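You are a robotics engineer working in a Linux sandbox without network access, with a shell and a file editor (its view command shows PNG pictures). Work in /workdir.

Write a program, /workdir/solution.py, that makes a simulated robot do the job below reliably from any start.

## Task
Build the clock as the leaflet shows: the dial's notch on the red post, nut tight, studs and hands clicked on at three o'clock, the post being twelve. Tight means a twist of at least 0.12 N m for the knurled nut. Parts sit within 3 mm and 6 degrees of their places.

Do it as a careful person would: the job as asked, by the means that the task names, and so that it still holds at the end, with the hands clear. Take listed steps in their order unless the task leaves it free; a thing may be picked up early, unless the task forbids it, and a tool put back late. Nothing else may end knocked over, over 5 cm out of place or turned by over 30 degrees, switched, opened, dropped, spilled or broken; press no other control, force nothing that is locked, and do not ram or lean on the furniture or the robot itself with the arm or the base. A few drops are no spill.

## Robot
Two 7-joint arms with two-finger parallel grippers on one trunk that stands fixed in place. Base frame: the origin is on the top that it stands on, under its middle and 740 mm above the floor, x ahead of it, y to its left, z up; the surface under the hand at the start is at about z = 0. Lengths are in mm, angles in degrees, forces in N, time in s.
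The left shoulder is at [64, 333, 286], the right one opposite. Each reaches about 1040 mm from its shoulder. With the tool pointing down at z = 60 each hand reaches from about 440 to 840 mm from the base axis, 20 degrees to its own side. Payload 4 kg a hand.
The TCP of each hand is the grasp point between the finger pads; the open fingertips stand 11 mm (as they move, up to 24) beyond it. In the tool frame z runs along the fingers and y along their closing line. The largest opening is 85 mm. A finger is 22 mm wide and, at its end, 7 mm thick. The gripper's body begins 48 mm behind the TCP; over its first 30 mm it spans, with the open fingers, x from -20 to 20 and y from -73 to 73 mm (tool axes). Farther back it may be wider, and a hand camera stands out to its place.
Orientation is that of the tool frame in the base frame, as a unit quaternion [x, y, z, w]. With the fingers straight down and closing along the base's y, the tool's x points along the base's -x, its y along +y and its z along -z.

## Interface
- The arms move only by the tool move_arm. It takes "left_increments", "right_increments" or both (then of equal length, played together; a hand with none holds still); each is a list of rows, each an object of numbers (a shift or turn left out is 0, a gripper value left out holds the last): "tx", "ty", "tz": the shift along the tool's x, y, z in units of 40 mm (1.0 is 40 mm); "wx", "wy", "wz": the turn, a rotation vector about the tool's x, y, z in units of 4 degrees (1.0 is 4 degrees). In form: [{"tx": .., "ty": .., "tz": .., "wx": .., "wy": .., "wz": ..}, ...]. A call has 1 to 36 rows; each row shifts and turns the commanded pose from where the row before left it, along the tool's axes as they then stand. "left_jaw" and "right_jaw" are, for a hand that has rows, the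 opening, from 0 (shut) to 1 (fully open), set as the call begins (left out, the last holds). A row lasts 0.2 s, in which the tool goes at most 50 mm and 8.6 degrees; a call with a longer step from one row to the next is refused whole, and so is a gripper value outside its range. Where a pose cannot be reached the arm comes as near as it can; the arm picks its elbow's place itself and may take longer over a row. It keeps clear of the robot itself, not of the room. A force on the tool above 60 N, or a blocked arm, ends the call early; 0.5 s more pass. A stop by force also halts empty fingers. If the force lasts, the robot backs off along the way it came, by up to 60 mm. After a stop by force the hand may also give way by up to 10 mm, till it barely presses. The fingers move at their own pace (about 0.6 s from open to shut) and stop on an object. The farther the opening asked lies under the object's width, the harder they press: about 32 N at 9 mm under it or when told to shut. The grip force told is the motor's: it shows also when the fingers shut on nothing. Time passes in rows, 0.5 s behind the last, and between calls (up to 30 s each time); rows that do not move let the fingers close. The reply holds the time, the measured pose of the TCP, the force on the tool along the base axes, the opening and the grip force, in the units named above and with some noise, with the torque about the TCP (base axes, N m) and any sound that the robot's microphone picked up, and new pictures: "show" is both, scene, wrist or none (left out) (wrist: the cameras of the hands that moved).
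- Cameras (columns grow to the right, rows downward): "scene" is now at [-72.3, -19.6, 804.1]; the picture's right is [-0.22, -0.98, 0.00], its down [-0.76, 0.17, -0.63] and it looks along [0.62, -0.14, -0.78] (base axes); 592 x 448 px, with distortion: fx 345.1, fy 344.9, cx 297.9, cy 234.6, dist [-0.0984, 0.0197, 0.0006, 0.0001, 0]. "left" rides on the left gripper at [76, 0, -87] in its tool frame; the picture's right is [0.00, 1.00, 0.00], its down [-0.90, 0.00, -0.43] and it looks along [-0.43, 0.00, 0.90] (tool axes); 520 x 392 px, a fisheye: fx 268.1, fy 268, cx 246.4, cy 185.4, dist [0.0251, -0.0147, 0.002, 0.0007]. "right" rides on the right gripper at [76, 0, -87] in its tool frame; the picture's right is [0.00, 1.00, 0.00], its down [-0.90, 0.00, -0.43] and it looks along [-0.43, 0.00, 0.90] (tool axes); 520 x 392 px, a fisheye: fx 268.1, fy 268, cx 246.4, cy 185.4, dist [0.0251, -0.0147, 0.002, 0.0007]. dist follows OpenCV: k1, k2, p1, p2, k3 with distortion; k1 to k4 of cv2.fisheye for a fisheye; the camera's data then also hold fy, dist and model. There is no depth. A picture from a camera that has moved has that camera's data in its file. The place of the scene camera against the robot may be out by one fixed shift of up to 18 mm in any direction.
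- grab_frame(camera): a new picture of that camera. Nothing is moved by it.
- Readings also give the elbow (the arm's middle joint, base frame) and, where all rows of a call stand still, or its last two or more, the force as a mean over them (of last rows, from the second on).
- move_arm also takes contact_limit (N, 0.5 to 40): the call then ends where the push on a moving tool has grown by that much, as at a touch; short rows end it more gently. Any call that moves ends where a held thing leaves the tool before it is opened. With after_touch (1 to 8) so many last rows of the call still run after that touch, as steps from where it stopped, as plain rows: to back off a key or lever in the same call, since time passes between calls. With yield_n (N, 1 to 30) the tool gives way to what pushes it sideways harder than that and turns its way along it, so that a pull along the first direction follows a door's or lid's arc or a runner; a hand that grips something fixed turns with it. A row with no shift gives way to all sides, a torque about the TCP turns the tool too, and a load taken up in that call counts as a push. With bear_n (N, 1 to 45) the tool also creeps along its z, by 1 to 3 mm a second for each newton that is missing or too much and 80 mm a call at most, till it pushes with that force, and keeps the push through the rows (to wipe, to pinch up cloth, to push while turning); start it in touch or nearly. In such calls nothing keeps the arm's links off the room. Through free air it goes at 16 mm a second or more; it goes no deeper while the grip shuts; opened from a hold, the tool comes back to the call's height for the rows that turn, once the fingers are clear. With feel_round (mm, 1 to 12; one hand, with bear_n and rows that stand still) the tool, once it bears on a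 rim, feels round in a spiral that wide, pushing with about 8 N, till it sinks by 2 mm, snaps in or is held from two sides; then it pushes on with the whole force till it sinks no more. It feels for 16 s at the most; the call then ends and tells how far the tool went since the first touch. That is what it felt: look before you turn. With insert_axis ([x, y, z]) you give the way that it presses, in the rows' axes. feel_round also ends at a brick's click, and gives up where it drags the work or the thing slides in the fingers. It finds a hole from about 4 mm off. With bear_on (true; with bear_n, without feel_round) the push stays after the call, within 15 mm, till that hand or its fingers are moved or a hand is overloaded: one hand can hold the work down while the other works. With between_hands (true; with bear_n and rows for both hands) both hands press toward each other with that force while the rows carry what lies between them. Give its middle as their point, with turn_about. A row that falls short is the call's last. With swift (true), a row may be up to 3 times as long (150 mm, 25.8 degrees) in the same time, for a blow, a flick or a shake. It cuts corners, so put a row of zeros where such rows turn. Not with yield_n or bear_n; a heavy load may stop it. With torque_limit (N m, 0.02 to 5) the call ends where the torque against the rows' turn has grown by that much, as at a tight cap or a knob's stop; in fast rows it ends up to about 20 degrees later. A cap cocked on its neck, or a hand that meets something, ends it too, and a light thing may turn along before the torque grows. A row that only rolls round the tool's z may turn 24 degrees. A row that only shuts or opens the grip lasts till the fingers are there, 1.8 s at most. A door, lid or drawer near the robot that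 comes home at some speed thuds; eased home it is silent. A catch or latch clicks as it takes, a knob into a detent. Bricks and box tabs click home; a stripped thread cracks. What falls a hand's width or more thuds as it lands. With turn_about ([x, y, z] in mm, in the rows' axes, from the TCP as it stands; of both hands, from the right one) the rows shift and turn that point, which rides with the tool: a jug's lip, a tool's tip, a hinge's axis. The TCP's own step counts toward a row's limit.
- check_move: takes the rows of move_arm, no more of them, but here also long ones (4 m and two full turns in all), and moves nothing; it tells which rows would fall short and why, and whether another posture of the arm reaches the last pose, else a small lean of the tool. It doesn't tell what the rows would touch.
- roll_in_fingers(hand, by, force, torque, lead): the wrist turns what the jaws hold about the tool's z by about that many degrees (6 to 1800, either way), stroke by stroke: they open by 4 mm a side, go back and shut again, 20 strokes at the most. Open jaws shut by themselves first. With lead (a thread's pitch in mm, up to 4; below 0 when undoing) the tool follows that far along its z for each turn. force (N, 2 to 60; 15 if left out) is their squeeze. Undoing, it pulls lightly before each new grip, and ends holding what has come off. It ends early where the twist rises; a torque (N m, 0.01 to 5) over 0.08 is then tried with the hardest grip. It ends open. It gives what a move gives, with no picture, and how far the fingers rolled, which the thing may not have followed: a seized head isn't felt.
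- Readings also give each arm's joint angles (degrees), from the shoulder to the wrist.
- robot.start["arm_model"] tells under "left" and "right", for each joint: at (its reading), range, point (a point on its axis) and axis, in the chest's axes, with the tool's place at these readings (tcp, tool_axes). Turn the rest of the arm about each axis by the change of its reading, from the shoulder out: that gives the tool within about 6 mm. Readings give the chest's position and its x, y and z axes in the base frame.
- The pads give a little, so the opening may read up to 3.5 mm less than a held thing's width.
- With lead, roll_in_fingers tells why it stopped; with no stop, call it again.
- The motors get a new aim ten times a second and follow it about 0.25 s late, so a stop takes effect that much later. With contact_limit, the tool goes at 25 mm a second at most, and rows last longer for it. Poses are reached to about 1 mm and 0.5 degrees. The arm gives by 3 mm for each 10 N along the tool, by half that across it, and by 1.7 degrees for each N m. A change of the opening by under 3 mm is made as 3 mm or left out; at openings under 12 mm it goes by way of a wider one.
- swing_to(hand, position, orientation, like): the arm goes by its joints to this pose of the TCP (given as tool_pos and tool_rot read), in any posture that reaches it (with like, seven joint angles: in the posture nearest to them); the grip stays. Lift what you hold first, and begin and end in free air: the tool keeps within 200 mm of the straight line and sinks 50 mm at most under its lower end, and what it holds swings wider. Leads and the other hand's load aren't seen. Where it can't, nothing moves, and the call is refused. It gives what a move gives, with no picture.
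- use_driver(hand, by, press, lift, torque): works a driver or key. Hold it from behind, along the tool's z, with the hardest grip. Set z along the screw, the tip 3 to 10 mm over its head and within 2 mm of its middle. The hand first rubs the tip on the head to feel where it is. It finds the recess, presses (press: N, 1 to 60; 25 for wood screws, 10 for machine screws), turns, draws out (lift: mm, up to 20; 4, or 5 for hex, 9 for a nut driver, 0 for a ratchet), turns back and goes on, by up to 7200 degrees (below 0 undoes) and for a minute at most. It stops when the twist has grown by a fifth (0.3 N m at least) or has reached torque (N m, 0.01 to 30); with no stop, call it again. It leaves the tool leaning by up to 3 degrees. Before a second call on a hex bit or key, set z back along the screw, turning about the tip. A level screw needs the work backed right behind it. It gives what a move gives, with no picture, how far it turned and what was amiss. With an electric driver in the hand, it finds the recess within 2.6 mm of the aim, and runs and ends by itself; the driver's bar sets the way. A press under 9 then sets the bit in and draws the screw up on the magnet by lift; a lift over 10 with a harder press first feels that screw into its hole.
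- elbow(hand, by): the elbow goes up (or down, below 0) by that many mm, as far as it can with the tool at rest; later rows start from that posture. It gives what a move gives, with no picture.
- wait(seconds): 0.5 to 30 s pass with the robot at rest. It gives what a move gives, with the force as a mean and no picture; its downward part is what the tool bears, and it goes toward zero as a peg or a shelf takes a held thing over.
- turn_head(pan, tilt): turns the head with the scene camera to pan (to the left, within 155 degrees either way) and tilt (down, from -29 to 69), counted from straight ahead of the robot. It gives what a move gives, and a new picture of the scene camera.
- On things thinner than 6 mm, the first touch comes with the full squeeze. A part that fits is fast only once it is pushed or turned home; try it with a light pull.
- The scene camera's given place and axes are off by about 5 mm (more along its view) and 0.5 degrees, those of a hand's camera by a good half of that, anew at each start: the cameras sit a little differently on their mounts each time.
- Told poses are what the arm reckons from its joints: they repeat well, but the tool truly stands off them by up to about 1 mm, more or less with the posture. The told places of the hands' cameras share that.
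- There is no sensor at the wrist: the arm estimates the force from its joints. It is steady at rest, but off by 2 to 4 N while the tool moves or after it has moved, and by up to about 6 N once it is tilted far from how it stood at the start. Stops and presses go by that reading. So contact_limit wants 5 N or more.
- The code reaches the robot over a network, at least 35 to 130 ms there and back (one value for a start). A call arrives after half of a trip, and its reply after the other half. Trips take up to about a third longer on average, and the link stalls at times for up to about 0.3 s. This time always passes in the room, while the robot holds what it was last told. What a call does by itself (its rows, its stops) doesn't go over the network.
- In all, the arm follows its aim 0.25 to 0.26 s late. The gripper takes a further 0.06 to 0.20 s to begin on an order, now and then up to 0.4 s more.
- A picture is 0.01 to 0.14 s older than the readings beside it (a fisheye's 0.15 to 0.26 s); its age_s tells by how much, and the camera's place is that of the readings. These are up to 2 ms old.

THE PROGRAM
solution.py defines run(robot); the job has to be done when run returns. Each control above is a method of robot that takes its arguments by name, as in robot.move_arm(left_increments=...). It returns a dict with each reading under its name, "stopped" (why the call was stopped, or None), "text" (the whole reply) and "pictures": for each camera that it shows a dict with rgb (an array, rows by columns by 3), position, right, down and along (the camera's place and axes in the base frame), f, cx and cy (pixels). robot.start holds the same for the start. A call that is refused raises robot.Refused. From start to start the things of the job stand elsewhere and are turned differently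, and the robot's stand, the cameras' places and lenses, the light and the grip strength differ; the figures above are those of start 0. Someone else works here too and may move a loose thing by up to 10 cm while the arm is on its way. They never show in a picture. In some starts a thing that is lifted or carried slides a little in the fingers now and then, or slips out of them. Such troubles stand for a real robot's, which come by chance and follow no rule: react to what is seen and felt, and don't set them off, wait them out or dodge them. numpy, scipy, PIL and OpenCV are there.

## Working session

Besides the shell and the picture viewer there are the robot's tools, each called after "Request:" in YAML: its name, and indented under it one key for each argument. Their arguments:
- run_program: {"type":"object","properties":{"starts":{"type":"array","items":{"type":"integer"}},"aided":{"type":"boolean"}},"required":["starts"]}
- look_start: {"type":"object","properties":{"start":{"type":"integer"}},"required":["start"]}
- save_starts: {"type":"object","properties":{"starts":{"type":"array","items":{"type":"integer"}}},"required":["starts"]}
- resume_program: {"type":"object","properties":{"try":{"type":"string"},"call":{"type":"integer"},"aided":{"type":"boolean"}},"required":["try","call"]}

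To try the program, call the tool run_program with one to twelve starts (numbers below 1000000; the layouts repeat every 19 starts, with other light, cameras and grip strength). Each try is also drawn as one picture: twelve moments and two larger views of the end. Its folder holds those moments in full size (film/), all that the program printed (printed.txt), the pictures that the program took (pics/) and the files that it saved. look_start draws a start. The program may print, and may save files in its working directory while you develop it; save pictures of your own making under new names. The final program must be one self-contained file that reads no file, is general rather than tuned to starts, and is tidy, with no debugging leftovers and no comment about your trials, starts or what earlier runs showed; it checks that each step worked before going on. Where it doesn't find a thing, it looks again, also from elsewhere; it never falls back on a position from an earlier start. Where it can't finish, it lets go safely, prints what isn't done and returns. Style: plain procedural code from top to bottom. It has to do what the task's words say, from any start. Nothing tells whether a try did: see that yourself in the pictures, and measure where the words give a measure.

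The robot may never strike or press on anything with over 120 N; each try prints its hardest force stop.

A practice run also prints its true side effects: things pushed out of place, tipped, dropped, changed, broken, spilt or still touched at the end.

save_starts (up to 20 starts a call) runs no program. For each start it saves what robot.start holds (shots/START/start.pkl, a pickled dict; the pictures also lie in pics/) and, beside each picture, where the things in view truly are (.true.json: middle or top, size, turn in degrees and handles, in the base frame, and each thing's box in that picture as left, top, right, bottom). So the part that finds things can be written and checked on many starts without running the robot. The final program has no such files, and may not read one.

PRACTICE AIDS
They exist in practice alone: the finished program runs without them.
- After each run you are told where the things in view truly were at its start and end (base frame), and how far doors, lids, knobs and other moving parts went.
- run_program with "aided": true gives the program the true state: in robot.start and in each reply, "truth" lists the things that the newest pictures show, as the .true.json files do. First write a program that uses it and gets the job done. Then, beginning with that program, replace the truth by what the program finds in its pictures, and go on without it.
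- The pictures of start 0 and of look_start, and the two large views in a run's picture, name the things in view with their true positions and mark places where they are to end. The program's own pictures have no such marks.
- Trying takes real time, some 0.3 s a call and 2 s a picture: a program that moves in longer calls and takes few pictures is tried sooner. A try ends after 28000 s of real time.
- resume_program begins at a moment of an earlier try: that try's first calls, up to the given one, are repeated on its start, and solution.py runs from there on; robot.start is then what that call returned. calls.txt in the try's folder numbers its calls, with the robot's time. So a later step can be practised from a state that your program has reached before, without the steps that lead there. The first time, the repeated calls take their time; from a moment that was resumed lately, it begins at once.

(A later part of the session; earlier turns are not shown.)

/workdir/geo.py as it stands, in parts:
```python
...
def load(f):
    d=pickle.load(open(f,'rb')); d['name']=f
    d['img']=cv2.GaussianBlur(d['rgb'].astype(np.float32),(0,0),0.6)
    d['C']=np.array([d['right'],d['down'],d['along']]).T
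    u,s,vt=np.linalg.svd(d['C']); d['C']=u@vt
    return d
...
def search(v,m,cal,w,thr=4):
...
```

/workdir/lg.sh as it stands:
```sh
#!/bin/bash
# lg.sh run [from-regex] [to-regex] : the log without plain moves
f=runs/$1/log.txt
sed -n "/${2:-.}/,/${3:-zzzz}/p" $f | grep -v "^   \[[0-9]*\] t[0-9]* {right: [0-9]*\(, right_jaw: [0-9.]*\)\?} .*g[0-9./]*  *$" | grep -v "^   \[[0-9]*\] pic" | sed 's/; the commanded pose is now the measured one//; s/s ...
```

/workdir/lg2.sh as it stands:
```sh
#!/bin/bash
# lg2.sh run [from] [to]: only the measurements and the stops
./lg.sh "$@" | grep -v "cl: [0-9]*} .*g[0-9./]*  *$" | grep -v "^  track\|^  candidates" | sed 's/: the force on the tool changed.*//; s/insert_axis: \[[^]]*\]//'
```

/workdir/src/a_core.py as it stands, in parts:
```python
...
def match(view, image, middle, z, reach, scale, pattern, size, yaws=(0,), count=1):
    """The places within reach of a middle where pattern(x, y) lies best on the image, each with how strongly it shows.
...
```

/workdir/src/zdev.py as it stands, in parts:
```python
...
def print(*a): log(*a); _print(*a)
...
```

```bash
cd /workdir; grep -h DROP runs/033_start*/log.txt; W=170 ./lg2.sh 033_start61 "DROP nut" | head -70
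```

```text
DROP movement 212 (array([ -55., -222.,   42.]), [502.0, -184.0, 42.0], 0)
DROP rubber washer 142 (array([  31., -182.,   12.]), [463.0, -271.0, 12.0], 32)
DROP movement 207 (array([-22., 212.,  37.]), [568.0, -176.0, 37.0], 16)
DROP rubber washer 161 (array([-57., 194.,   7.]), [552.0, -212.0, 7.0], 0)
DROP movement 211 (array([ -71., -249.,   37.]), [464.0, -95.0, 37.0], 16)
DROP rubber washer 158 (array([  12., -199.,    7.]), [440.0, -188.0, 7.0], 0)
DROP movement 162 (array([ -65., -191.,   37.]), [525.0, -162.0, 37.0], 15)
DROP rubber washer 144 (array([   2., -179.,    7.]), [489.0, -220.0, 7.0], 180)
DROP brass washer 155 (array([ -14., -195.,   19.]), [488.0, -197.0, 19.0], 0)
DROP brass washer 54 (array([ -8., -80.,  62.]), [569.0, -280.0, 62.0], 0)
DROP nut 159 (array([   5., -169.,   10.]), [495.0, -229.0, 10.0], 0)
DROP nut 63 (array([  7., -76.,  65.]), [562.0, -293.0, 65.0], 0)
DROP stud 35 (array([-23., -71.,  67.]), [584.0, -274.0, 67.0], 90)
DROP movement 213 (array([ -29., -226.,   42.]), [458.0, -152.0, 42.0], 0)
DROP rubber washer 165 (array([  -1., -206.,    7.]), [451.0, -186.0, 7.0], 0)
DROP brass washer 138 (array([ -23., -179.,    7.]), [487.0, -190.0, 7.0], 0)
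DROP brass washer 63 (array([ 19., -91.,   7.]), [518.0, -282.0, 7.0], 0)
DROP movement 193 (array([-134.,  -89.,   30.]), [680.0, -310.0, 30.0], 0)
DROP rubber washer 162 (array([ -59., -185.,    7.]), [560.0, -296.0, 7.0], 0)
DROP brass washer 165 (array([ -68., -184.,    7.]), [567.0, -290.0, 7.0], 0)
DROP brass washer 61 (array([ -39., -139.,    7.]), [579.0, -342.0, 7.0], 0)
DROP nut 165 (array([  26., -198.,   13.]), [489.0, -348.0, 13.0], 90)
DROP nut 165 (array([  26., -198.,   13.]), [489.0, -348.0, 13.0], 90)
  found lying stud [ 488.21 -349.27    9.07    6.78] 0.45161290322580644
  found stud [ 508.99 -223.88    8.46    0.  ] 0.6071428571428571
  found lying stud [ 473.69 -176.65   11.51  327.41] 0.41935483870967744
  found brass washer [ 606.91 -421.06   16.03    0.  ] 0.14285714285714285
  found lying stud [ 589.82 -523.58   55.09   34.42] 0.43548387096774194
  found lying stud [ 549.18 -180.86    6.34  143.46] 0.8225806451612904
  found lying stud [ 578.16 -266.7     7.7    35.86] 0.6612903225806451
Stopped: the nut is nowhere in sight ['movement', 'rubber washer', 'dial', 'brass washer']
```

```bash
cd /workdir; W=170 ./lg2.sh 033_start56 "DROP rubber" | head -60; echo; W=170 ./lg2.sh 033_start59 "DROP brass" | head -50
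```

```text
DROP rubber washer 161 (array([-57., 194.,   7.]), [552.0, -212.0, 7.0], 0)
  found rubber washer [ 552.05 -212.82    4.59    0.  ] 0.9464285714285714
  grasp {'lean': -54, 'yaw': 60.0, 'offset': [-11.4, 0.0, 23.4], 'tips': 0, 'entry': [-0.0, -0.0, -0.0], 'squeeze': 2.1, 'room': -2.6, 'opening': 29} 59.99999999999997
  last look [0.29 0.39 0.   0.   0.   0.  ] 0.8260869565217391
   [112] t136 {right: 7, cl: 5} p[559.8, -201.3, 31.1] e[1.6 0.8 4.5] F[-0.3, -0.2, 0.3] g28.8/0.0 STOP7
  found rubber washer [ 552.44 -212.71    6.24    0.  ] 0.9090909090909091
  grasp {'lean': -54, 'yaw': 170.0, 'offset': [-11.4, 0.0, 23.4], 'tips': 0, 'entry': [0.0, -0.0, -0.0], 'squeeze': 2.1, 'room': -3.3, 'opening': 32} -190.0
  last look [-0.04 -0.22  0.    0.    0.    0.  ] 0.875
   [126] t156 {right: 7, cl: 5} p[540.4, -211.2, 31.5] e[ 0.1 -0.1  4.9] F[1.3, 0.8, 2.1] g32.3/0.5 STOP4
  found rubber washer [ 551.78 -212.51    4.29    0.  ] 0.9285714285714286
  grasp {'lean': -61, 'yaw': 120.0, 'offset': [-11.9, -0.0, 22.4], 'tips': 0, 'entry': [0.0, -0.0, -0.0], 'squeeze': 2.1, 'room': -3.3, 'opening': 32} -240.00000000000003
  last look [0.39 0.12 0.   0.   0.   0.  ] 0.9
   [138] t170 {right: 4, cl: 6} p[545.1, -200.0, 38.8] e[0.3 0.6 9.3] F[-2.4, 0.0, 2.5] g32.3/0.0 STOP3
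   [139] t172 {right: 7, cl: 5} p[544.9, -200.2, 38.8] e[-0.2 -0.2  5.5] F[-2.5, -0.6, 2.4] g32.3/0.0 STOP5
  found rubber washer [ 551.45 -212.47    3.59    0.  ] 0.9821428571428571
  grasp {'lean': -54, 'yaw': 60.0, 'offset': [-11.4, 0.0, 23.4], 'tips': 0, 'entry': [-0.0, -0.0, -0.0], 'squeeze': 2.1, 'room': -3.0, 'opening': 32} 59.99999999999997
  last look [0.45 0.04 0.   0.   0.   0.  ] 0.9615384615384616
   [152] t190 {right: 7, cl: 5} p[558.7, -200.9, 31.8] e[1.2 1.  5.3] F[-0.7, -0.6, -0.5] g32.0/0.1 STOP5
  found rubber washer [ 551.64 -212.71    3.79    0.  ] 0.9642857142857143
  grasp {'lean': -61, 'yaw': 120.0, 'offset': [-11.9, -0.0, 22.4], 'tips': 0, 'entry': [0.0, -0.0, -0.0], 'squeeze': 2.1, 'room': -3.3, 'opening': 32} -240.00000000000003
  last look [0.63 0.41 0.   0.   0.   0.  ] 0.95
   [164] t207 {right: 4, cl: 6} p[544.5, -200.1, 38.9] e[-0.4  0.8  9.4] F[-2.8, 0.3, 0.4] g32.8/0.8 STOP3
   [165] t208 {right: 7, cl: 5} p[544.4, -200.0, 38.9] e[-0.1  0.1  5.5] F[-2.8, -0.5, -0.1] g32.8/0.7 STOP5
  found rubber washer [ 551.9  -212.62    4.15    0.  ] 0.9285714285714286
  grasp {'lean': -61, 'yaw': 120.0, 'offset': [-11.9, -0.0, 22.4], 'tips': 0, 'entry': [0.0, -0.0, -0.0], 'squeeze': 2.1, 'room': -3.4, 'opening': 32} -240.00000000000003
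  last look [-0.03 -0.07  0.    0.    0.    0.  ] 0.9
   [177] t224 {right: 4, cl: 6} p[545.8, -200.2, 38.8] e[0.9 0.2 9.2] F[-3.7, -1.0, 0.8] g32.0/0.1 STOP3
   [178] t225 {right: 7, cl: 5} p[545.7, -200.2, 38.9] e[-0.1  0.   5.6] F[-3.7, -1.4, 0.3] g32.0/0.3 STOP5
  found rubber washer [ 551.73 -212.51    4.94    0.  ] 0.9464285714285714
  grasp {'lean': -61, 'yaw': 120.0, 'offset': [-11.9, -0.0, 22.4], 'tips': 0, 'entry': [0.0, -0.0, -0.0], 'squeeze': 2.1, 'room': -3.2, 'opening': 32} -240.00000000000003
  last look [ 0.36 -0.08  0.    0.    0.    0.  ] 1.0
   [190] t240 {right: 4, cl: 6} p[544.9, -200.5, 38.8] e[0.6 0.4 9.5] F[-2.8, -0.5, 1.9] g32.0/0.0 STOP3
   [191] t242 {right: 7, cl: 5} p[544.9, -200.4, 38.8] e[0.  0.1 5.5] F[-3.0, -0.9, 1.5] g32.0/0.2 STOP5
  found rubber washer [ 551.53 -212.6     4.39    0.  ] 0.9821428571428571
  grasp {'lean': -61, 'yaw': 120.0, 'offset': [-11.9, -0.0, 22.4], 'tips': 0, 'entry': [0.0, -0.0, -0.0], 'squeeze': 2.1, 'room': -3.2, 'opening': 32} -240.00000000000003
  last look [0.35 0.14 0.   0.   0.   0.  ] 0.9473684210526315
   [203] t257 {right: 4, cl: 6} p[544.9, -200.0, 38.7] e[0.2 1.  9.1] F[-2.8, 0.4, 1.7] g32.3/0.1 STOP3
   [204] t259 {right: 7, cl: 5} p[544.9, -199.9, 38.7] e[0.  0.1 5.5] F[-2.5, -0.1, 1.7] g32.3/0.1 STOP5
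  found rubber washer [ 551.79 -212.64    4.94    0.  ] 0.9642857142857143
  grasp {'lean': -54, 'yaw': 60.0, 'offset': [-11.4, 0.0, 23.4], 'tips': 0, 'entry': [-0.0, -0.0, -0.0], 'squeeze': 2.1, 'room': -2.7, 'opening': 29} 59.99999999999997
  last look [0.36 0.24 0.   0.   0.   0.  ] 0.88
   [217] t278 {right: 7, cl: 5} p[559.3, -200.8, 30.8] e[1.3 0.9 3.8] F[-1.6, -1.3, 0.6] g28.8/0.0 STOP7
Stopped: the rubber washer isn't on the shaft ['movement']

DROP brass washer 138 (array([ -23., -179.,    7.]), [487.0, -190.0, 7.0], 0)
  found nut [ 500.4  -217.73    5.17    0.  ] 0.7857142857142857
  found brass washer [ 486.75 -190.87    4.21    0.  ] 0.8392857142857143
  grasp {'lean': -61, 'yaw': 110.0, 'offset': [-11.9, 0.0, 22.6], 'tips': 0, 'entry': [0.0, -0.0, -0.0], 'squeeze': 2.1, 'room': 1.2, 'opening': 26} -250.00000000000003
  last look [0.2  0.86 0.   0.   0.   0.  ] 1.0
  found brass washer [ 486.25 -189.91    4.36    0.  ] 0.9107142857142857
  grasp {'lean': -61, 'yaw': 110.0, 'offset': [-11.9, 0.0, 22.6], 'tips': 0, 'entry': [0.0, -0.0, -0.0], 'squeeze': 2.1, 'room': 0.8, 'opening': 26} -250.00000000000003
  last look [ 0.93 -0.08  0.    0.    0.    0.  ] 1.0
  found brass washer [ 485.11 -189.46    1.43    0.  ] 0.8392857142857143
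  grasp {'lean': -54, 'yaw': 0.0, 'offset': [-11.4, 0.0, 23.6], 'tips': 0, 'entry': [-0.0, -0.0, -0.0], 'squeeze': 2.1, 'room': 0.1, 'opening': 20.5} 0.0
  last look [ 0.68 -0.06  0.    0.    0.    0.  ] 0.5454545454545454
  found brass washer [ 488.8  -189.96   15.94    0.  ] 1.0
  grasp {'lean': -61, 'yaw': 60.0, 'offset': [-11.9, -0.0, 22.6], 'tips': 0, 'entry': [-0.0, -0.0, -0.0], 'squeeze': 2.1, 'room': 4.1, 'opening': 26} 59.99999999999997
  last look [-0.18 -0.03  0.    0.    0.    0.  ] 1.0
  found brass washer [ 488.25 -190.29   15.19    0.  ] 1.0
  grasp {'lean': -61, 'yaw': 60.0, 'offset': [-11.9, -0.0, 22.6], 'tips': 0, 'entry': [-0.0, -0.0, -0.0], 'squeeze': 2.1, 'room': 3.7, 'opening': 26} 59.99999999999997
  last look [0.2  0.25 0.   0.   0.   0.  ] 1.0
  found brass washer [ 486.74 -189.71    5.4     0.  ] 0.9534883720930233
  grasp {'lean': -61, 'yaw': 110.0, 'offset': [-11.9, 0.0, 22.6], 'tips': 0, 'entry': [0.0, -0.0, -0.0], 'squeeze': 2.1, 'room': 0.8, 'opening': 26} -250.00000000000003
  last look [0.31 0.24 0.   0.   0.   0.  ] 1.0
  found brass washer [ 488.14 -189.86    8.98    0.  ] 1.0
  grasp {'lean': -61, 'yaw': 130.0, 'offset': [-11.9, 0.0, 22.6], 'tips': 0, 'entry': [0.0, -0.0, -0.0], 'squeeze': 2.1, 'room': 3.3, 'opening': 26} -230.0
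  last look [-1.19  0.7   0.    0.    0.    0.  ] 0.9047619047619048
  found brass washer [ 487.37 -189.52    5.26    0.  ] 0.9642857142857143
  grasp {'lean': -61, 'yaw': 110.0, 'offset': [-11.9, 0.0, 22.6], 'tips': 0, 'entry': [0.0, -0.0, -0.0], 'squeeze': 2.1, 'room': 0.9, 'opening': 26} -250.00000000000003
  last look [0.86 0.17 0.   0.   0.   0.  ] 0.5416666666666666
   [271] t393 {right: 7, cl: 5} p[482.9, -176.2, 27.0] e[-0.4 -0.   2.3] F[3.6, 4.9, 1.6] g25.6/0.0 STOP7
   [276] t401 {right: 4, right_jaw: 0.31} p[556.4, -304.7, 125.3] e[-0.2  0.3  0.3] F[3.7, 3.6, -0.5] g26.0/0.0  {'heard': 'thud'}
DROP brass washer 63 (array([ 19., -91.,   7.]), [518.0, -282.0, 7.0], 0)
  found lying stud [ 537.71 -389.4    60.18  230.49] 0.43548387096774194
  found nut [ 500.73 -217.71    5.43    0.  ] 0.6785714285714286
  found lying stud [364.79 -85.5   11.08 241.71] 0.46774193548387094
  found brass washer [ 517.7  -282.23    4.43    0.  ] 0.7678571428571429
  grasp {'lean': -61, 'yaw': 130.0, 'offset': [-11.9, 0.0, 22.6], 'tips': 0, 'entry': [0.0, -0.0, -0.0], 'squeeze': 2.1, 'room': -2.0, 'opening': 26} -230.0
  last look [-0.22 -0.14  0.    0.    0.    0.  ] 0.9285714285714286
   [303] t433 {right: 7, cl: 5} p[508.1, -271.6, 28.2] e[ 0.8 -2.   2.7] F[1.2, 4.2, 0.9] g25.6/0.1 STOP7
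Stopped: the brass washer isn't on the shaft ['movement', 'rubber washer', 'dial']
```

```bash
cd /workdir; ls runs/033_start61 | grep -v "^v" ; ls runs/033_start61/film; W=200 ./lg.sh 033_start61 "DROP rubber" "DROP nut" | grep -n "grasp\|STOP\|DROP\|heard\|mark" | cut -c1-200 | head -70
```

```text
calls.txt
film
film.png
log.txt
pics
printed.txt
solution.py
state_brass_washer.pkl
state_dial.pkl
state_movement.pkl
state_rubber_washer.pkl
state_survey.pkl
texts.txt
truth.txt
00_0s.png
01_24s.png
02_42s.png
03_69s.png
04_92s.png
05_112s.png
06_141s.png
07_169s.png
08_218s.png
09_272s.png
10_323s.png
11_389s.png
1:DROP rubber washer 162 (array([ -59., -185.,    7.]), [560.0, -296.0, 7.0], 0)
4:  grasp {'lean': -54, 'yaw': 170.0, 'offset': [-11.4, 0.0, 23.4], 'tips': 0, 'entry': [0.0, -0.0, -0.0], 'squeeze': 2.1, 'room': 3.1, 'opening': 32} -190.0
11:  grasp {'lean': -61, 'yaw': 160.0, 'offset': [-11.9, -0.0, 22.4], 'tips': 0, 'entry': [0.0, -0.0, -0.0], 'squeeze': 2.1, 'room': 3.8, 'opening': 32} -200.0
23:== mark rubber_washer call 117
27:   [122] t165 {right: 11, cl: 5} p[810.8, -630.1, 56.1] e[ 0.2 -0.5  7.3] F[1.6, 0.2, 1.6] g85.0/0.2 STOP10: the force on the tool changed by as much as was asked; the commanded pose now lies on th
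39:== mark dial call 148
43:  grasp {'lean': 0, 'yaw': 140.0, 'offset': [5.0, 0.0, 21.2], 'tips': -3, 'entry': [-4.6, 3.9, 0.0], 'squeeze': 9, 'room': 2.3, 'opening': 26} -220.0
48:DROP brass washer 165 (array([ -68., -184.,    7.]), [567.0, -290.0, 7.0], 0)
52:  grasp {'lean': -61, 'yaw': 170.0, 'offset': [-11.9, 0.0, 22.6], 'tips': 0, 'entry': [0.0, -0.0, -0.0], 'squeeze': 2.1, 'room': 0.7, 'opening': 23} -190.0
56:   [185] t262 {right: 7, cl: 5} p[553.3, -286.9, 26.7] e[0.2 0.4 1.9] F[2.3, 0.7, 3.1] g23.0/0.1 STOP7: the force on the tool changed by as much as was asked; the commanded pose now lies on the row
57:   [187] t266 {right: 3, right_jaw: 0.16} p[552.7, -288.6, 26.7] e[-0.6 -1.7  1. ] F[2.6, 0.2, 1.4] g14.8/4.1 STOP3: the held thing left the tool 
59:   [190] t272 {right: 8, right_jaw: 0.31} p[612.0, -441.8, 125.6] e[0.5 1.3 0.6] F[1.6, -1.4, 0.0] g26.5/0.0  {'the right upper arm leant on something, up to 5 N': '', 'heard': 'thud'}
60:DROP brass washer 61 (array([ -39., -139.,    7.]), [579.0, -342.0, 7.0], 0)
65:  grasp {'lean': -61, 'yaw': 160.0, 'offset': [-11.9, 0.0, 22.6], 'tips': 0, 'entry': [0.0, -0.0, -0.0], 'squeeze': 2.1, 'room': 5.7, 'opening': 26} -200.0
69:   [211] t299 {right: 7, cl: 5} p[565.6, -336.9, 26.7] e[ 0.3 -0.   2.1] F[2.8, -0.8, 1.0] g25.7/0.1 STOP7: the force on the tool changed by as much as was asked; the commanded pose now lies on the
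77:== mark brass_washer call 225
80:  grasp {'lean': 0, 'yaw': 130.0, 'offset': [0.0, 0.0, 25.7], 'tips': 1.5, 'entry': [-0.0, 0.0, 0.0], 'squeeze': 9, 'room': 7.6, 'opening': 26} -230.0
84:DROP nut 165 (array([  26., -198.,   13.]), [489.0, -348.0, 13.0], 90)
```

```bash
cd /workdir; grep -h "leant" runs/0[23]*/log.txt | cut -c1-260 | head -20; grep -l "leant" runs/0[23]*/log.txt; grep -n "^   \[18[0-9]\]\|^   \[19[0-2]\]" runs/033_start61/log.txt | cut -c1-220; python - <<'E'
import pickle
d=pickle.load(open('/workdir/runs/033_start61/state_dial.pkl','rb')); print(d['board'],d['jig'])
E
```

```text
   [378] t655 {right: 27} p[539.9, -259.6, 136.6] e[ 37.1 -41.2  11.6] F[-0.5, -0.4, -2.6] g11.8/31.5 stopped in row 14 (right hand): the arm was blocked (upper arm on something outside); the commanded pose is now the measured one {'the right upper arm leant o
   [380] t656 {right: 14} p[544.3, -261.5, 147.8] e[-129.9  122.8   22.8] F[-0.8, 0.4, -1.9] g11.8/31.8 stopped in row 2 (right hand): the arm was blocked (upper arm on something outside); the commanded pose is now the measured one {'the right upper arm leant 
   [382] t657 {right: 10} p[546.2, -262.7, 152.7] e[-125.7  121.    47.9] F[0.2, 0.4, 0.2] g11.8/31.0  {'the right upper arm leant on something, up to 64 N': '', 'hardest press of base, trunk or arm so far': '72 N', 'stops so far': 2}
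   [383] t659 {right: 4, cl: 5} p[550.3, -256.2, 165.6] e[-123.6  129.5   68.8] F[-0.3, -0.3, -0.4] g11.8/30.9 stopped in row 3 (right hand): the arm was blocked (upper arm on something outside); the commanded pose is now the measured one {'the right upper arm
   [384] t660 {right: 14} p[550.3, -256.5, 168.5] e[ 0.  -0.3 43.5] F[0.0, 1.2, -0.1] g11.8/31.1  {'the right upper arm leant on something, up to 27 N': '', 'hardest press of base, trunk or arm so far': '72 N', 'stops so far': 3}
   [386] t661 {right: 14} p[550.3, -256.6, 168.4] e[-121.6  127.1   43.4] F[0.2, 1.1, 0.0] g11.8/31.2  {'the right upper arm leant on something, up to 23 N': '', 'hardest press of base, trunk or arm so far': '72 N', 'stops so far': 3}
   [388] t661 {right: 10} p[550.3, -256.7, 168.3] e[-121.6  127.1   63.5] F[0.1, 1.2, 0.0] g11.8/30.9  {'the right upper arm leant on something, up to 23 N': '', 'hardest press of base, trunk or arm so far': '72 N', 'stops so far': 3}
   [389] t663 {right: 4, cl: 5} p[550.0, -259.0, 163.6] e[-123.9  126.8   66.8] F[0.1, 1.6, -0.4] g11.8/31.3  {'the right upper arm leant on something, up to 35 N': '', 'hardest press of base, trunk or arm so far': '72 N', 'stops so far': 3}
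   [390] t664 {right: 3, cl: 5} p[551.2, -258.9, 159.6] e[-122.7  126.9   67.8] F[-0.6, 2.1, -0.2] g11.8/31.5  {'the right upper arm leant on something, up to 39 N': '', 'hardest press of base, trunk or arm so far': '72 N', 'stops so far': 3}
   [391] t665 {right: 3, cl: 5} p[552.3, -258.7, 155.4] e[-121.6  127.1   68.6] F[0.0, 0.9, -0.4] g11.8/31.5  {'the right upper arm leant on something, up to 44 N': '', 'hardest press of base, trunk or arm so far': '72 N', 'stops so far': 3}
   [392] t666 {right: 9} p[549.4, -249.0, 185.6] e[ 48.7 -30.8  60.6] F[0.3, -0.8, -0.4] g11.8/30.9  {'the right upper arm leant on something, up to 44 N': '', 'hardest press of base, trunk or arm so far': '72 N', 'stops so far': 3}
   [399] t671 {right: 3, cl: 5} p[549.2, -253.1, 167.3] e[-124.9  132.4   80.5] F[-0.1, 1.2, -0.3] g11.8/31.5  {'the right upper arm leant on something, up to 4 N': '', 'hardest press of base, trunk or arm so far': '72 N', 'stops so far': 3}
   [400] t672 {right: 9} p[546.5, -249.2, 204.9] e[ 45.6 -31.2  79.9] F[-1.1, 0.1, -0.6] g11.8/31.5  {'the right upper arm leant on something, up to 5 N': '', 'hardest press of base, trunk or arm so far': '72 N', 'stops so far': 3}
   [189] t270 {right: 7} p[558.7, -340.5, 125.7] e[-2.4 70.   0.7] F[1.7, -1.3, 1.2] g14.8/3.6  {'the right upper arm leant on something, up to 5 N': ''}
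   [190] t272 {right: 8, right_jaw: 0.31} p[612.0, -441.8, 125.6] e[0.5 1.3 0.6] F[1.6, -1.4, 0.0] g26.5/0.0  {'the right upper arm leant on something, up to 5 N': '', 'heard': 'thud'}
runs/033_start58/log.txt
runs/033_start61/log.txt
237:   [180] t257 {right: 14, right_jaw: 0.27} p[553.6, -287.9, 59.9] e[ 0.  -0.5  0.5] F[0.6, -1.3, -0.7] g23.0/0.1  
238:   [181] pic 54 right ['pick_up', 'fetch']
240:   [182] t258 {right: 1} p[553.4, -288.1, 44.7] e[ 0.2 -0.7  0.3] F[1.5, -1.2, 1.5] g23.0/0.1  
241:   [183] t259 {right: 3, cl: 6} p[553.3, -286.9, 37.0] e[ 0.2  0.1 -0.1] F[2.2, 0.1, 1.4] g23.0/0.1  
242:   [184] t260 {right: 3, cl: 6} p[553.2, -286.9, 30.5] e[0.1 0.4 0.2] F[2.7, -0.2, 1.8] g23.0/0.1  
243:   [185] t262 {right: 7, cl: 5} p[553.3, -286.9, 26.7] e[0.2 0.4 1.9] F[2.3, 0.7, 3.1] g23.0/0.1 stopped in row 7 (right hand): the force on the tool changed by as much as was asked; the commanded pose now lies on th
244:   [186] t263 {right: 2} p[553.4, -286.9, 26.6] e[0.1 0.  0.9] F[2.2, 0.4, 4.9] g23.0/0.0  
245:   [187] t266 {right: 3, right_jaw: 0.16} p[552.7, -288.6, 26.7] e[-0.6 -1.7  1. ] F[2.6, 0.2, 1.4] g14.8/4.1 stopped in row 3 (right hand): the held thing left the tool; the commanded pose is now the measured one 
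246:   [188] t267 {right: 5} p[552.5, -288.9, 61.4] e[-0.2 -0.3  0.7] F[0.8, -1.8, -1.3] g14.8/4.1  
247:   [189] t270 {right: 7} p[558.7, -340.5, 125.7] e[-2.4 70.   0.7] F[1.7, -1.3, 1.2] g14.8/3.6  {'the right upper arm leant on something, up to 5 N': ''}
248:   [190] t272 {right: 8, right_jaw: 0.31} p[612.0, -441.8, 125.6] e[0.5 1.3 0.6] F[1.6, -1.4, 0.0] g26.5/0.0  {'the right upper arm leant on something, up to 5 N': '', 'heard': 'thud'}
249:   [191] pic 55 right ['bring_over', 'fetch']
251:   [192] t279 {right: 14, right_jaw: 1.0} p[611.8, -441.0, 190.2] e[-0.2  0.8  0.2] F[0.0, -1.1, 1.8] g85.0/0.0  
[ 665.8138212 -451.0882809    0.         135.2011431] [ 649.83458497 -467.88810655    0.          225.13405882]
```

View /workdir/runs/033_start61/film.png

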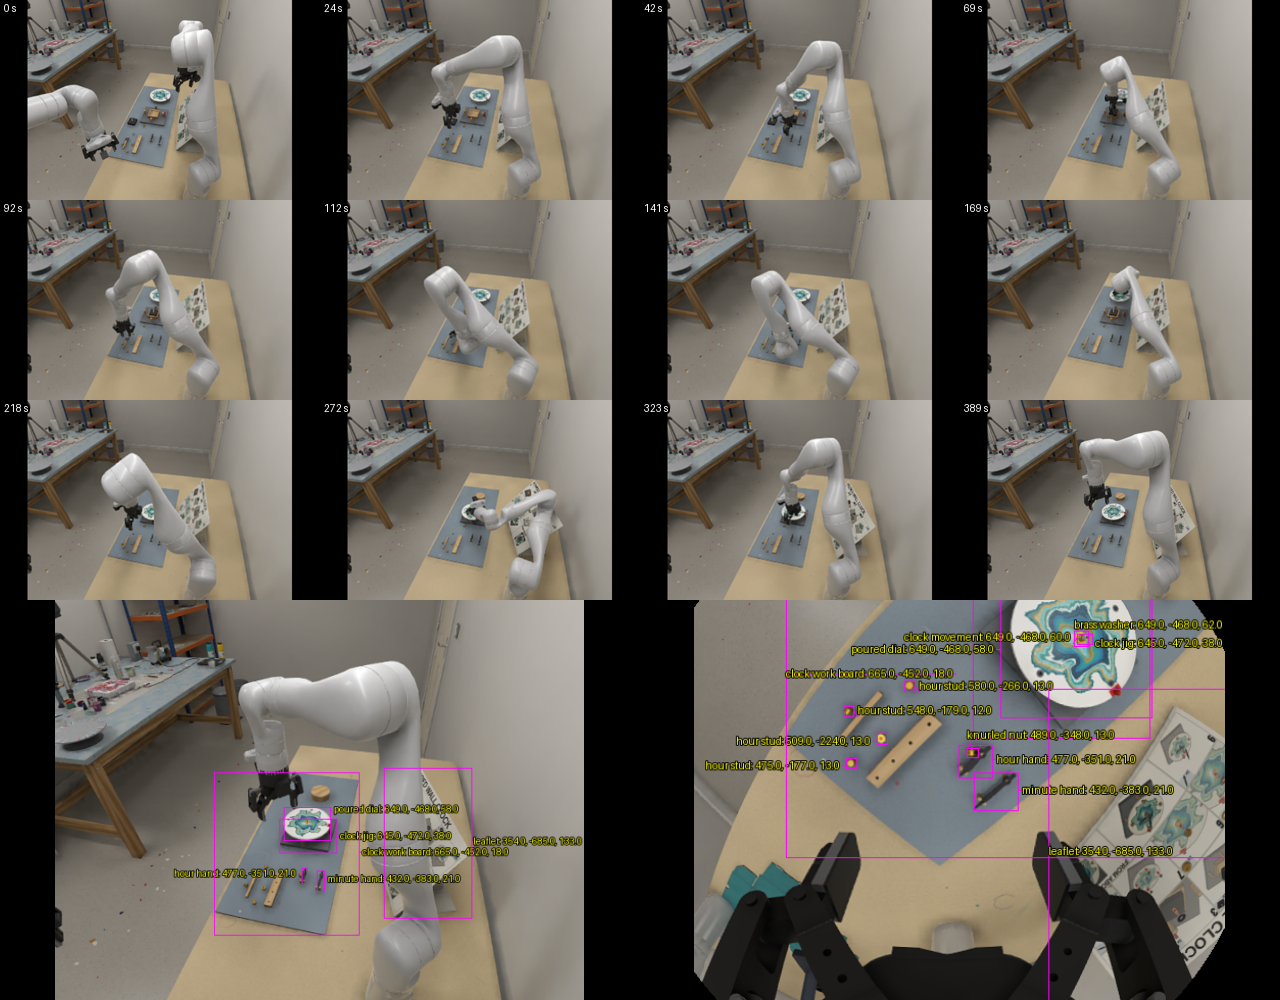

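```bash
cd /workdir; grep -A22 "^\[189\]" runs/033_start61/texts.txt | head -40; cat > el.py <<'E'
import re,sys,glob,numpy as np,pickle
def rows(R):
    t=open(R+'/texts.txt').read()
    out=[]
    for blk in re.split(r'\n(?=\[\d+\] )',t):
        n=int(re.match(r'\[(\d+)\]',blk).group(1))
        def g(k):
            m=re.search(k+r': (\[[^\]]*\])',blk); return np.array(eval(m.group(1))) if m else None
        if g('right_elbow') is None: continue
        out.append((n,g('right_tool_pos'),g('right_tool_rot'),g('right_elbow'),g('right_joint angles')))
    return out
if __name__=='__main__':
  for R in sorted(sum((glob.glob('runs/'+a) for a in sys.argv[1:]),[])):
    try: r=rows(R)
    except Exception as e: continue
    if not r: continue
    i=min(r[3:] or r,key=lambda x:x[3][2])
    print(R,i[0],i[1],i[3],i[4])
E
python el.py "02[3-7]*" "033*"
```

```text
[189] t: 270.3
left_tool_pos: [331.3, 219.9, 379.4]
left_tool_rot: [-0.001, 1.0, -0.001, 0.0]
left_ft_force: [1.9, -2.5, -2.5]
left_ft_torque: [0.33, 0.28, 0.14]
left_finger_gap: 85.0
left_grip_force: 0.2
left_joint angles: [8.8, -2.7, -12.2, 95.7, -0.6, 86.8, 159.0]
left_elbow: [39.9, 338.9, 706.0]
right_tool_pos: [558.7, -340.5, 125.7]
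right_tool_rot: [0.858, -0.076, 0.505, 0.046]
right_ft_force: [1.7, -1.3, 1.2]
right_ft_torque: [0.07, 0.45, 0.11]
right_finger_gap: 14.8
right_grip_force: 3.6
right_joint angles: [-36.9, 94.3, -86.6, 144.9, -26.3, -115.4, 77.0]
right_elbow: [388.9, -591.1, 259.9]
right hand out of reach, approached as far as the arm can: row 4 (row 4: joint 4, 6 at its end (1 is at the shoulder); short by 31.0 mm and 0.0 degrees)
right joints allow a turn about the tool's z of: [250.0, -130.0]
the right upper arm leant on something, up to 5 N
chest position: [-0.0, -0.0, 285.6]
chest axes: [[1.0, -0.0001, 0.0], [0.0001, 1.0, 0.0], [0.0, 0.0, 1.0]]
head pan, tilt: [-32.5, 39.7]
runs/023_start40 211 [ 533.6 -272.5   74.9] [ 43.9  78.  181.8] [  93.6  103.5   67.4  113.3    3.9   22.4 -119.2]
runs/023_start42 374 [ 586.1 -408.7   73.5] [158.  41. 112.] [ 76.7 113.5  70.9 122.  -20.8  -8.  -98.5]
runs/023_start43 259 [ 578.8 -374.1   75.8] [126.9  50.9 120.9] [ 81.5 112.3  69.9 123.1 -26.5  -7.2 -92.5]
runs/023_start44 227 [ 580.5 -319.5   75.3] [ 99.   66.2 147.2] [  85.8  108.4   72.   113.8   -4.6   12.1 -110.8]
runs/023_start46 97 [ 659.9 -347.2   80.5] [327.   -5.9 313.2] [ 51.6  85.6  49.2  71.6  31.6  62.7 -37.3]
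runs/023_start47 97 [ 650.3 -316.    81.2] [355.  -38.9 357. ] [ 45.5  79.8  29.1  68.7  49.3  75.5 -47.2]
runs/023_start48 100 [ 565.4 -236.7   97.8] [306.  -11.9 410. ] [ 53.   72.6  16.5  80.4  54.9  83.1 -58.1]
runs/023_start49 81 [ 830.4 -570.3   56.2] [ 478.1 -284.9  304.1] [-175.4  -86.6  -87.5   56.2 -108.7   69.3   41.3]
runs/023_start51 89 [ 569.7 -247.3   80.5] [339.2 -38.  402.9] [ 47.1  73.7   7.9  80.1  61.9  87.1 -63.1]
runs/023_start52 106 [ 700.1 -313.6   80.3] [317.9  -9.  200. ] [ 52.7 100.9  81.8  52.9  -8.2  72.7 -11.1]
runs/023_start53 94 [ 758.  -511.7  122.9] [ 466. -247.  358.] [-169.9  -79.2  -82.4   51.3  -86.2   86.4   -2.2]
runs/023_start54 99 [ 618.8 -385.5   80.6] [329.  -14.8 359.9] [ 50.5  79.3  40.3  87.7  48.3  56.3 -54.1]
runs/024_start47 120 [ 578.2 -123.8   42.2] [ 375.9 -255.   553.1] [ 14.4  50.8 -13.1  80.8  13.2  50.1  13.9]
runs/025_start47 112 [ 652.4 -352.5   80.1] [320.   -3.8 340. ] [ 52.4  81.9  44.4  80.5  42.2  56.7 -46.2]
runs/025_start48 121 [ 572.8 -232.7   80.6] [313.1  -7.  381.1] [ 52.7  76.7  19.1  73.3  50.3  85.  -54.7]
runs/025_start49 27 [ 788.7 -311.2   34.9] [ 454.9 -331.9  430. ] [ 0.4 70.1 -4.8 36.1  5.9 68.  -8.1]
runs/025_start53 114 [ 523.2 -261.8   80.7] [278.9  14.1 387.8] [ 58.4  75.6  26.5  83.   41.6  78.8 -55.9]
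runs/026_start47 211 [ 632.7 -268.2   30.7] [ 331.  -596.1  466.9] [-43.3  65.1 -47.9 108.9   0.   -2.6  70.9]
runs/027_start55 60 [ 799.8 -415.6  120.3] [ 410.9 -460.   478.1] [-19.4  63.3 -29.5  43.1  19.7  63.2  24.7]
runs/027_start56 96 [ 918.9 -514.4   84.2] [ 429.9 -439.1  453.1] [-15.6  66.6  -4.6  52.2  -5.8  16.8  13. ]
runs/027_start57 56 [ 746.4 -376.2  119.5] [ 428.1 -364.9  487. ] [-4.5 61.5 -0.6 39.1 -0.3 77.7 30.5]
runs/027_start58 12 [ 623.3 -343.4  130.2] [ 357.9 -471.9  547. ] [-24.2  52.2 -46.9  74.4  38.   69.3 111.4]
runs/027_start59 26 [ 659.5 -218.3   34.6] [ 423.3 -358.1  497. ] [ -3.4  60.3 -30.7  67.1  30.6  60.3  15.2]
runs/027_start61 26 [ 680.2 -309.6   33.7] [ 418.1 -375.   503. ] [ -6.3  59.2 -18.1  64.2  18.1  59.1  30.3]
runs/033_start55 177 [ 473.2 -262.7   42.6] [399.2 -86.  333.9] [  36.9   82.7   59.7   53.9  -30.2  112.6 -137.8]
runs/033_start56 217 [ 559.3 -200.8   30.8] [405.8 -91.8 309. ] [  35.4   86.3   35.1   25.7   -2.1  114.9 -137.7]
runs/033_start57 82 [ 450.9 -179.2  120. ] [372.2 -80.1 418. ] [  39.6   71.4   26.6   49.5   -1.2  117.6 -151.3]
runs/033_start58 328 [ 555.3 -279.    75.4] [ 52.   71.  157.1] [  92.5  107.    69.9  114.7   -0.8   15.4 -115.1]
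runs/033_start59 135 [ 569.  -250.9   91.4] [161.   35.2 102.9] [  76.5  114.9  102.    79.   144.   -74.6 -171.6]
runs/033_start61 142 [ 608.6 -350.9   81.3] [209.9  38.  148. ] [ 69.5 108.3  87.6  86.9 -25.6  52.3   2.2]
```

```bash
cd /workdir; python - <<'E'
from el import *
from scipy.spatial.transform import Rotation as Ro
np.set_printoptions(linewidth=200,suppress=True,precision=1)
for n,p,q,e,j in rows('runs/033_start58'):
    if 318<=n<=332 or 368<=n<=383:
        R=Ro.from_quat(q).as_matrix()
        print(n,p,np.round(R[:,2],2),e,j)
E
W=170 ./lg2.sh 033_start58 "DROP stud" | head -50
```

```text
318 [ 605.1 -169.8   45.2] [-0.  0. -1.] [ 348.1 -152.1  535. ] [ 32.8  53.2  31.3  79.7 -30.5  55.5 -74.4]
319 [ 604.6 -169.5   38.5] [-0.  0. -1.] [ 350.  -150.7  532.2] [ 32.8  53.8  31.1  79.9 -30.7  54.8 -74.2]
320 [ 604.6 -169.7   32.2] [ 0.  0. -1.] [ 353.  -150.   528.9] [ 32.6  54.3  30.8  80.1 -31.   54.  -74. ]
321 [ 604.6 -169.7   32.1] [ 0.  0. -1.] [ 353.  -150.   528.9] [ 32.6  54.3  30.8  80.1 -31.   54.  -74. ]
322 [ 605.1 -170.2   66.5] [ 0.  0. -1.] [ 341.1 -155.   546.1] [ 33.1  51.4  32.   79.  -29.4  57.8 -75.1]
323 [ 555.5 -280.3   97.7] [ 0.7 -0.7 -0.1] [ 58.   78.2 180.9] [  91.7  103.7   71.5  116.4    1.1   14.4 -113.3]
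325 [ 556.8 -278.7   89.2] [ 0.8 -0.7 -0.1] [ 55.   74.  167.9] [  92.1  105.4   71.   115.8    0.2   14.6 -114.3]
326 [ 556.4 -280.2   83.3] [ 0.8 -0.7 -0.1] [ 54.1  73.  163. ] [  92.2  106.2   70.5  115.4   -0.2   14.8 -114.6]
327 [ 556.6 -279.3   80.8] [ 0.8 -0.7 -0.1] [ 54.   72.2 160.9] [  92.2  106.4   70.4  115.1   -0.4   15.1 -114.8]
328 [ 555.3 -279.    75.4] [ 0.8 -0.7 -0.1] [ 52.   71.  157.1] [  92.5  107.    69.9  114.7   -0.8   15.4 -115.1]
329 [ 556.3 -279.5   75.4] [ 0.8 -0.7 -0.1] [ 52.9  71.  157.1] [  92.3  107.    70.   114.6   -0.8   15.4 -115.1]
330 [ 556.2 -280.   104.7] [ 0.8 -0.7 -0.1] [ 56.   78.2 180.9] [  92.   103.7   72.3  117.2    0.7   13.5 -112.6]
331 [ 503.3 -259.4  131.3] [ 0.  0. -1.] [ 269.  -295.9  648.9] [ 10.7  30.2   2.6 101.4  -1.7  48.1 -33.1]
369 [ 572.1 -293.3  130.9] [-0.  0. -1.] [ 328.  -406.9  601. ] [ -14.8   41.9  -32.3   86.5 -155.4  -58.9  130.3]
371 [ 569.1 -292.6  119. ] [-0.  0. -1.] [ 330.9 -404.8  599. ] [ -14.3   42.4  -31.2   87.9 -155.4  -56.9  126.1]
373 [ 569.6 -292.9  100.5] [ 0. -0. -1.] [ 337.9 -404.9  591.8] [ -13.9   43.7  -30.6   89.4 -154.   -53.9  124.9]
374 [ 570.2 -292.5   93.1] [ 0. -0. -1.] [ 341.9 -406.2  588.9] [ -13.8   44.4  -30.4   89.7 -153.5  -53.   124.5]
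375 [ 569.9 -292.7   86.8] [ 0. -0. -1.] [ 345.1 -406.   586. ] [ -13.7   44.9  -30.2   90.  -153.1  -52.2  124.2]
376 [ 569.9 -292.7   86.8] [ 0. -0. -1.] [ 345.1 -406.   586. ] [ -13.7   44.9  -30.2   90.  -153.1  -52.2  124.2]
377 [ 569.6 -292.8  121.2] [ 0. -0. -1.] [ 329.  -404.1  601. ] [ -14.1   41.9  -30.9   88.2 -155.5  -56.5  126.1]
378 [ 539.9 -259.6  136.6] [ 0. -0. -1.] [ 416.  -539.9  364. ] [ -28.7   80.1 -104.8   93.7  -99.5 -103.4  175.9]
380 [ 544.3 -261.5  147.8] [ 0.1 -0.  -1. ] [ 421.9 -534.8  353. ] [ -27.6   81.7 -108.9   93.5  -96.8 -107.7  175.8]
382 [ 546.2 -262.7  152.7] [ 0.1 -0.  -1. ] [ 431.1 -523.9  324. ] [ -25.7   85.5 -115.1   93.7  -92.3 -114.2  175.2]
383 [ 550.3 -256.2  165.6] [ 0.1 -0.  -1. ] [ 434.1 -517.1  338.1] [ -24.5   83.7 -115.    92.4  -92.8 -114.3  175.3]
DROP stud 35 (array([-23., -71.,  67.]), [584.0, -274.0, 67.0], 90)
  found lying stud [ 586.09 -273.81   57.39  196.25] 0.5483870967741935
  grasp {'lean': 0, 'yaw': 0.0, 'offset': [-7.0, 0.0, 25.8], 'tips': 1.5, 'entry': [-0.0, -0.0, 0.0], 'squeeze': 9, 'room': 43.5, 'opening': 22} -163.74646146316735
  last look [ 0.07 -0.73  0.   -2.6   0.    0.  ] 0.45161290322580644
  in hand stud [0.37 0.  ] 0.5 true -0.19291051657493233
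   [363] t626 {right: 3, cl: 5} p[558.1, -280.8, 78.3] e[-0.3 -0.5  2.9] F[-3.5, -0.2, 1.0] g11.5/31.4 STOP3
  lowered to [-0.08 -0.15  4.41]
   [364] t635 {right: 4, bear_n: 9, feel_round: 2.5, } p[555.7, -279.3, 73.7] e[-2.4  1.5 -4.
  felt to [-2.48  1.35 -0.19]
  stood at [-2.48  1.35 -0.19]
  found stud [ 569.63 -292.75   61.02    0.  ] 0.7678571428571429
  grasp {'lean': 0, 'yaw': 150.0, 'offset': [0.0, 0.0, 25.8], 'tips': 1.5, 'entry': [-0.0, 0.0, 0.0], 'squeeze': 9, 'room': 50.0, 'opening': 22} -210.0
  last look [ 0.33 -0.04  0.    0.    0.    0.  ] 0.5714285714285714
   [378] t655 {right: 27} p[539.9, -259.6, 136.6] e[ 37.1 -41.2  11.6] F[-0.5, -0.4, -2.6] g11.8/31.5 STOP14: the arm was blocked (upper arm on something outside) {'the r
  in hand stud [1.07 0.  ] 0.42857142857142855 true 0.43192301276888095
   [380] t656 {right: 14} p[544.3, -261.5, 147.8] e[-129.9  122.8   22.8] F[-0.8, 0.4, -1.9] g11.8/31.8 STOP2: the arm was blocked (upper arm on something outside) {'the 
   [382] t657 {right: 10} p[546.2, -262.7, 152.7] e[-125.7  121.    47.9] F[0.2, 0.4, 0.2] g11.8/31.0  {'the right upper arm leant on something, up to 64 N': '', 'hardest
   [383] t659 {right: 4, cl: 5} p[550.3, -256.2, 165.6] e[-123.6  129.5   68.8] F[-0.3, -0.3, -0.4] g11.8/30.9 STOP3: the arm was blocked (upper arm on something outside)
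  lowered to [-121.63  127.54   78.8 ]
   [384] t660 {right: 14} p[550.3, -256.5, 168.5] e[ 0.  -0.3 43.5] F[0.0, 1.2, -0.1] g11.8/31.1  {'the right upper arm leant on something, up to 27 N': '', 'hardest pres
  in hand stud [0.5 0. ] 0.2857142857142857 true 0.5156511214393799
   [386] t661 {right: 14} p[550.3, -256.6, 168.4] e[-121.6  127.1   43.4] F[0.2, 1.1, 0.0] g11.8/31.2  {'the right upper arm leant on something, up to 23 N': '', 'hardest
   [388] t661 {right: 10} p[550.3, -256.7, 168.3] e[-121.6  127.1   63.5] F[0.1, 1.2, 0.0] g11.8/30.9  {'the right upper arm leant on something, up to 23 N': '', 'hardest
   [389] t663 {right: 4, cl: 5} p[550.0, -259.0, 163.6] e[-123.9  126.8   66.8] F[0.1, 1.6, -0.4] g11.8/31.3  {'the right upper arm leant on something, up to 35 N': '', '
   [390] t664 {right: 3, cl: 5} p[551.2, -258.9, 159.6] e[-122.7  126.9   67.8] F[-0.6, 2.1, -0.2] g11.8/31.5  {'the right upper arm leant on something, up to 39 N': '', 
   [391] t665 {right: 3, cl: 5} p[552.3, -258.7, 155.4] e[-121.6  127.1   68.6] F[0.0, 0.9, -0.4] g11.8/31.5  {'the right upper arm leant on something, up to 44 N': '', '
  lowered to [-119.62  125.1    68.6 ]
   [392] t666 {right: 9} p[549.4, -249.0, 185.6] e[ 48.7 -30.8  60.6] F[0.3, -0.8, -0.4] g11.8/30.9  {'the right upper arm leant on something, up to 44 N': '', 'hardest p
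  in hand stud [0.4 0. ] 0.42857142857142855 true 0.07186806644768363
   [394] t667 {right: 14} p[549.0, -250.2, 185.5] e[-122.9  133.6   60.5] F[0.5, -0.8, -0.6] g11.8/31.9  {'hardest press of base, trunk or arm so far': '72 N', 'stops so 
   [396] t668 {right: 10} p[549.0, -250.2, 185.5] e[-123.1  133.3   80.7] F[0.5, -0.7, -0.6] g11.8/31.4  {'hardest press of base, trunk or arm so far': '72 N', 'stops so 
   [397] t669 {right: 4, cl: 5} p[548.4, -253.1, 177.1] e[-125.7  132.4   80.3] F[1.5, 0.8, -0.6] g11.8/31.6  {'hardest press of base, trunk or arm so far': '72 N', 'stop
   [398] t670 {right: 3, cl: 5} p[548.4, -252.8, 171.8] e[-125.7  132.7   80. ] F[1.0, 0.5, -0.1] g11.8/31.4  {'hardest press of base, trunk or arm so far': '72 N', 'stop
   [399] t671 {right: 3, cl: 5} p[549.2, -253.1, 167.3] e[-124.9  132.4   80.5] F[-0.1, 1.2, -0.3] g11.8/31.5  {'the right upper arm leant on something, up to 4 N': '', '
  lowered to [-122.89  130.4    80.5 ]
   [400] t672 {right: 9} p[546.5, -249.2, 204.9] e[ 45.6 -31.2  79.9] F[-1.1, 0.1, -0.6] g11.8/31.5  {'the right upper arm leant on something, up to 5 N': '', 'hardest pr
  in hand stud [0.4 0. ] 0.5 true -0.18384961797856875
   [402] t673 {right: 14} p[546.5, -249.3, 204.9] e[-125.6  134.2   79.9] F[-1.2, 0.0, -0.7] g11.8/31.5  {'hardest press of base, trunk or arm so far': '72 N', 'stops so 
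   [404] t674 {right: 10} p[545.3, -249.6, 203.8] e[-126.7  133.7   99. ] F[-0.5, 0.7, 0.2] g11.8/31.2  {'hardest press of base, trunk or arm so far': '72 N', 'stops so f
   [405] t675 {right: 4, cl: 5} p[544.6, -253.1, 195.5] e[-129.4  132.2   98.7] F[-0.8, 0.6, -1.0] g11.8/31.1  {'hardest press of base, trunk or arm so far': '72 N', 'sto
   [406] t676 {right: 3, cl: 5} p[544.6, -253.1, 190.8] e[-129.4  132.2   99. ] F[-0.8, 1.8, -0.6] g11.8/31.5  {'hardest press of base, trunk or arm so far': '72 N', 'sto
   [407] t678 {right: 3, cl: 5} p[545.8, -253.7, 185.5] e[-128.2  131.6   98.7] F[-0.4, 2.0, -1.1] g11.8/31.4  {'hardest press of base, trunk or arm so far': '72 N', 'sto
  lowered to [-126.2   129.64   98.71]
   [408] t678 {right: 9} p[542.4, -250.3, 223.3] e[ 41.5 -32.4  98.3] F[-0.6, -0.2, -0.6] g11.8/30.9  {'hardest press of base, trunk or arm so far': '72 N', 'stops so far
  in hand stud [0.69 0.  ] 0.5 true -0.41685237743138687
   [410] t679 {right: 14} p[541.6, -250.4, 222.8] e[-130.4  132.9   97.8] F[-1.0, 0.0, 0.0] g11.8/31.4  {'hardest press of base, trunk or arm so far': '72 N', 'stops so f
Stopped: the stud doesn't go into its seat ['movement', 'rubber washer', 'dial', 'brass washer', 'nut']
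   [412] t682 {right: 11, right_jaw: 1.0} p[488.3, -204.8, 279.6] e[-0.7 -0.3 -0.4] F[0.5, 1.6, -1.0] g85.1/0.0  {'heard': 'thud', 'hardest press of base, trunk or arm so
```

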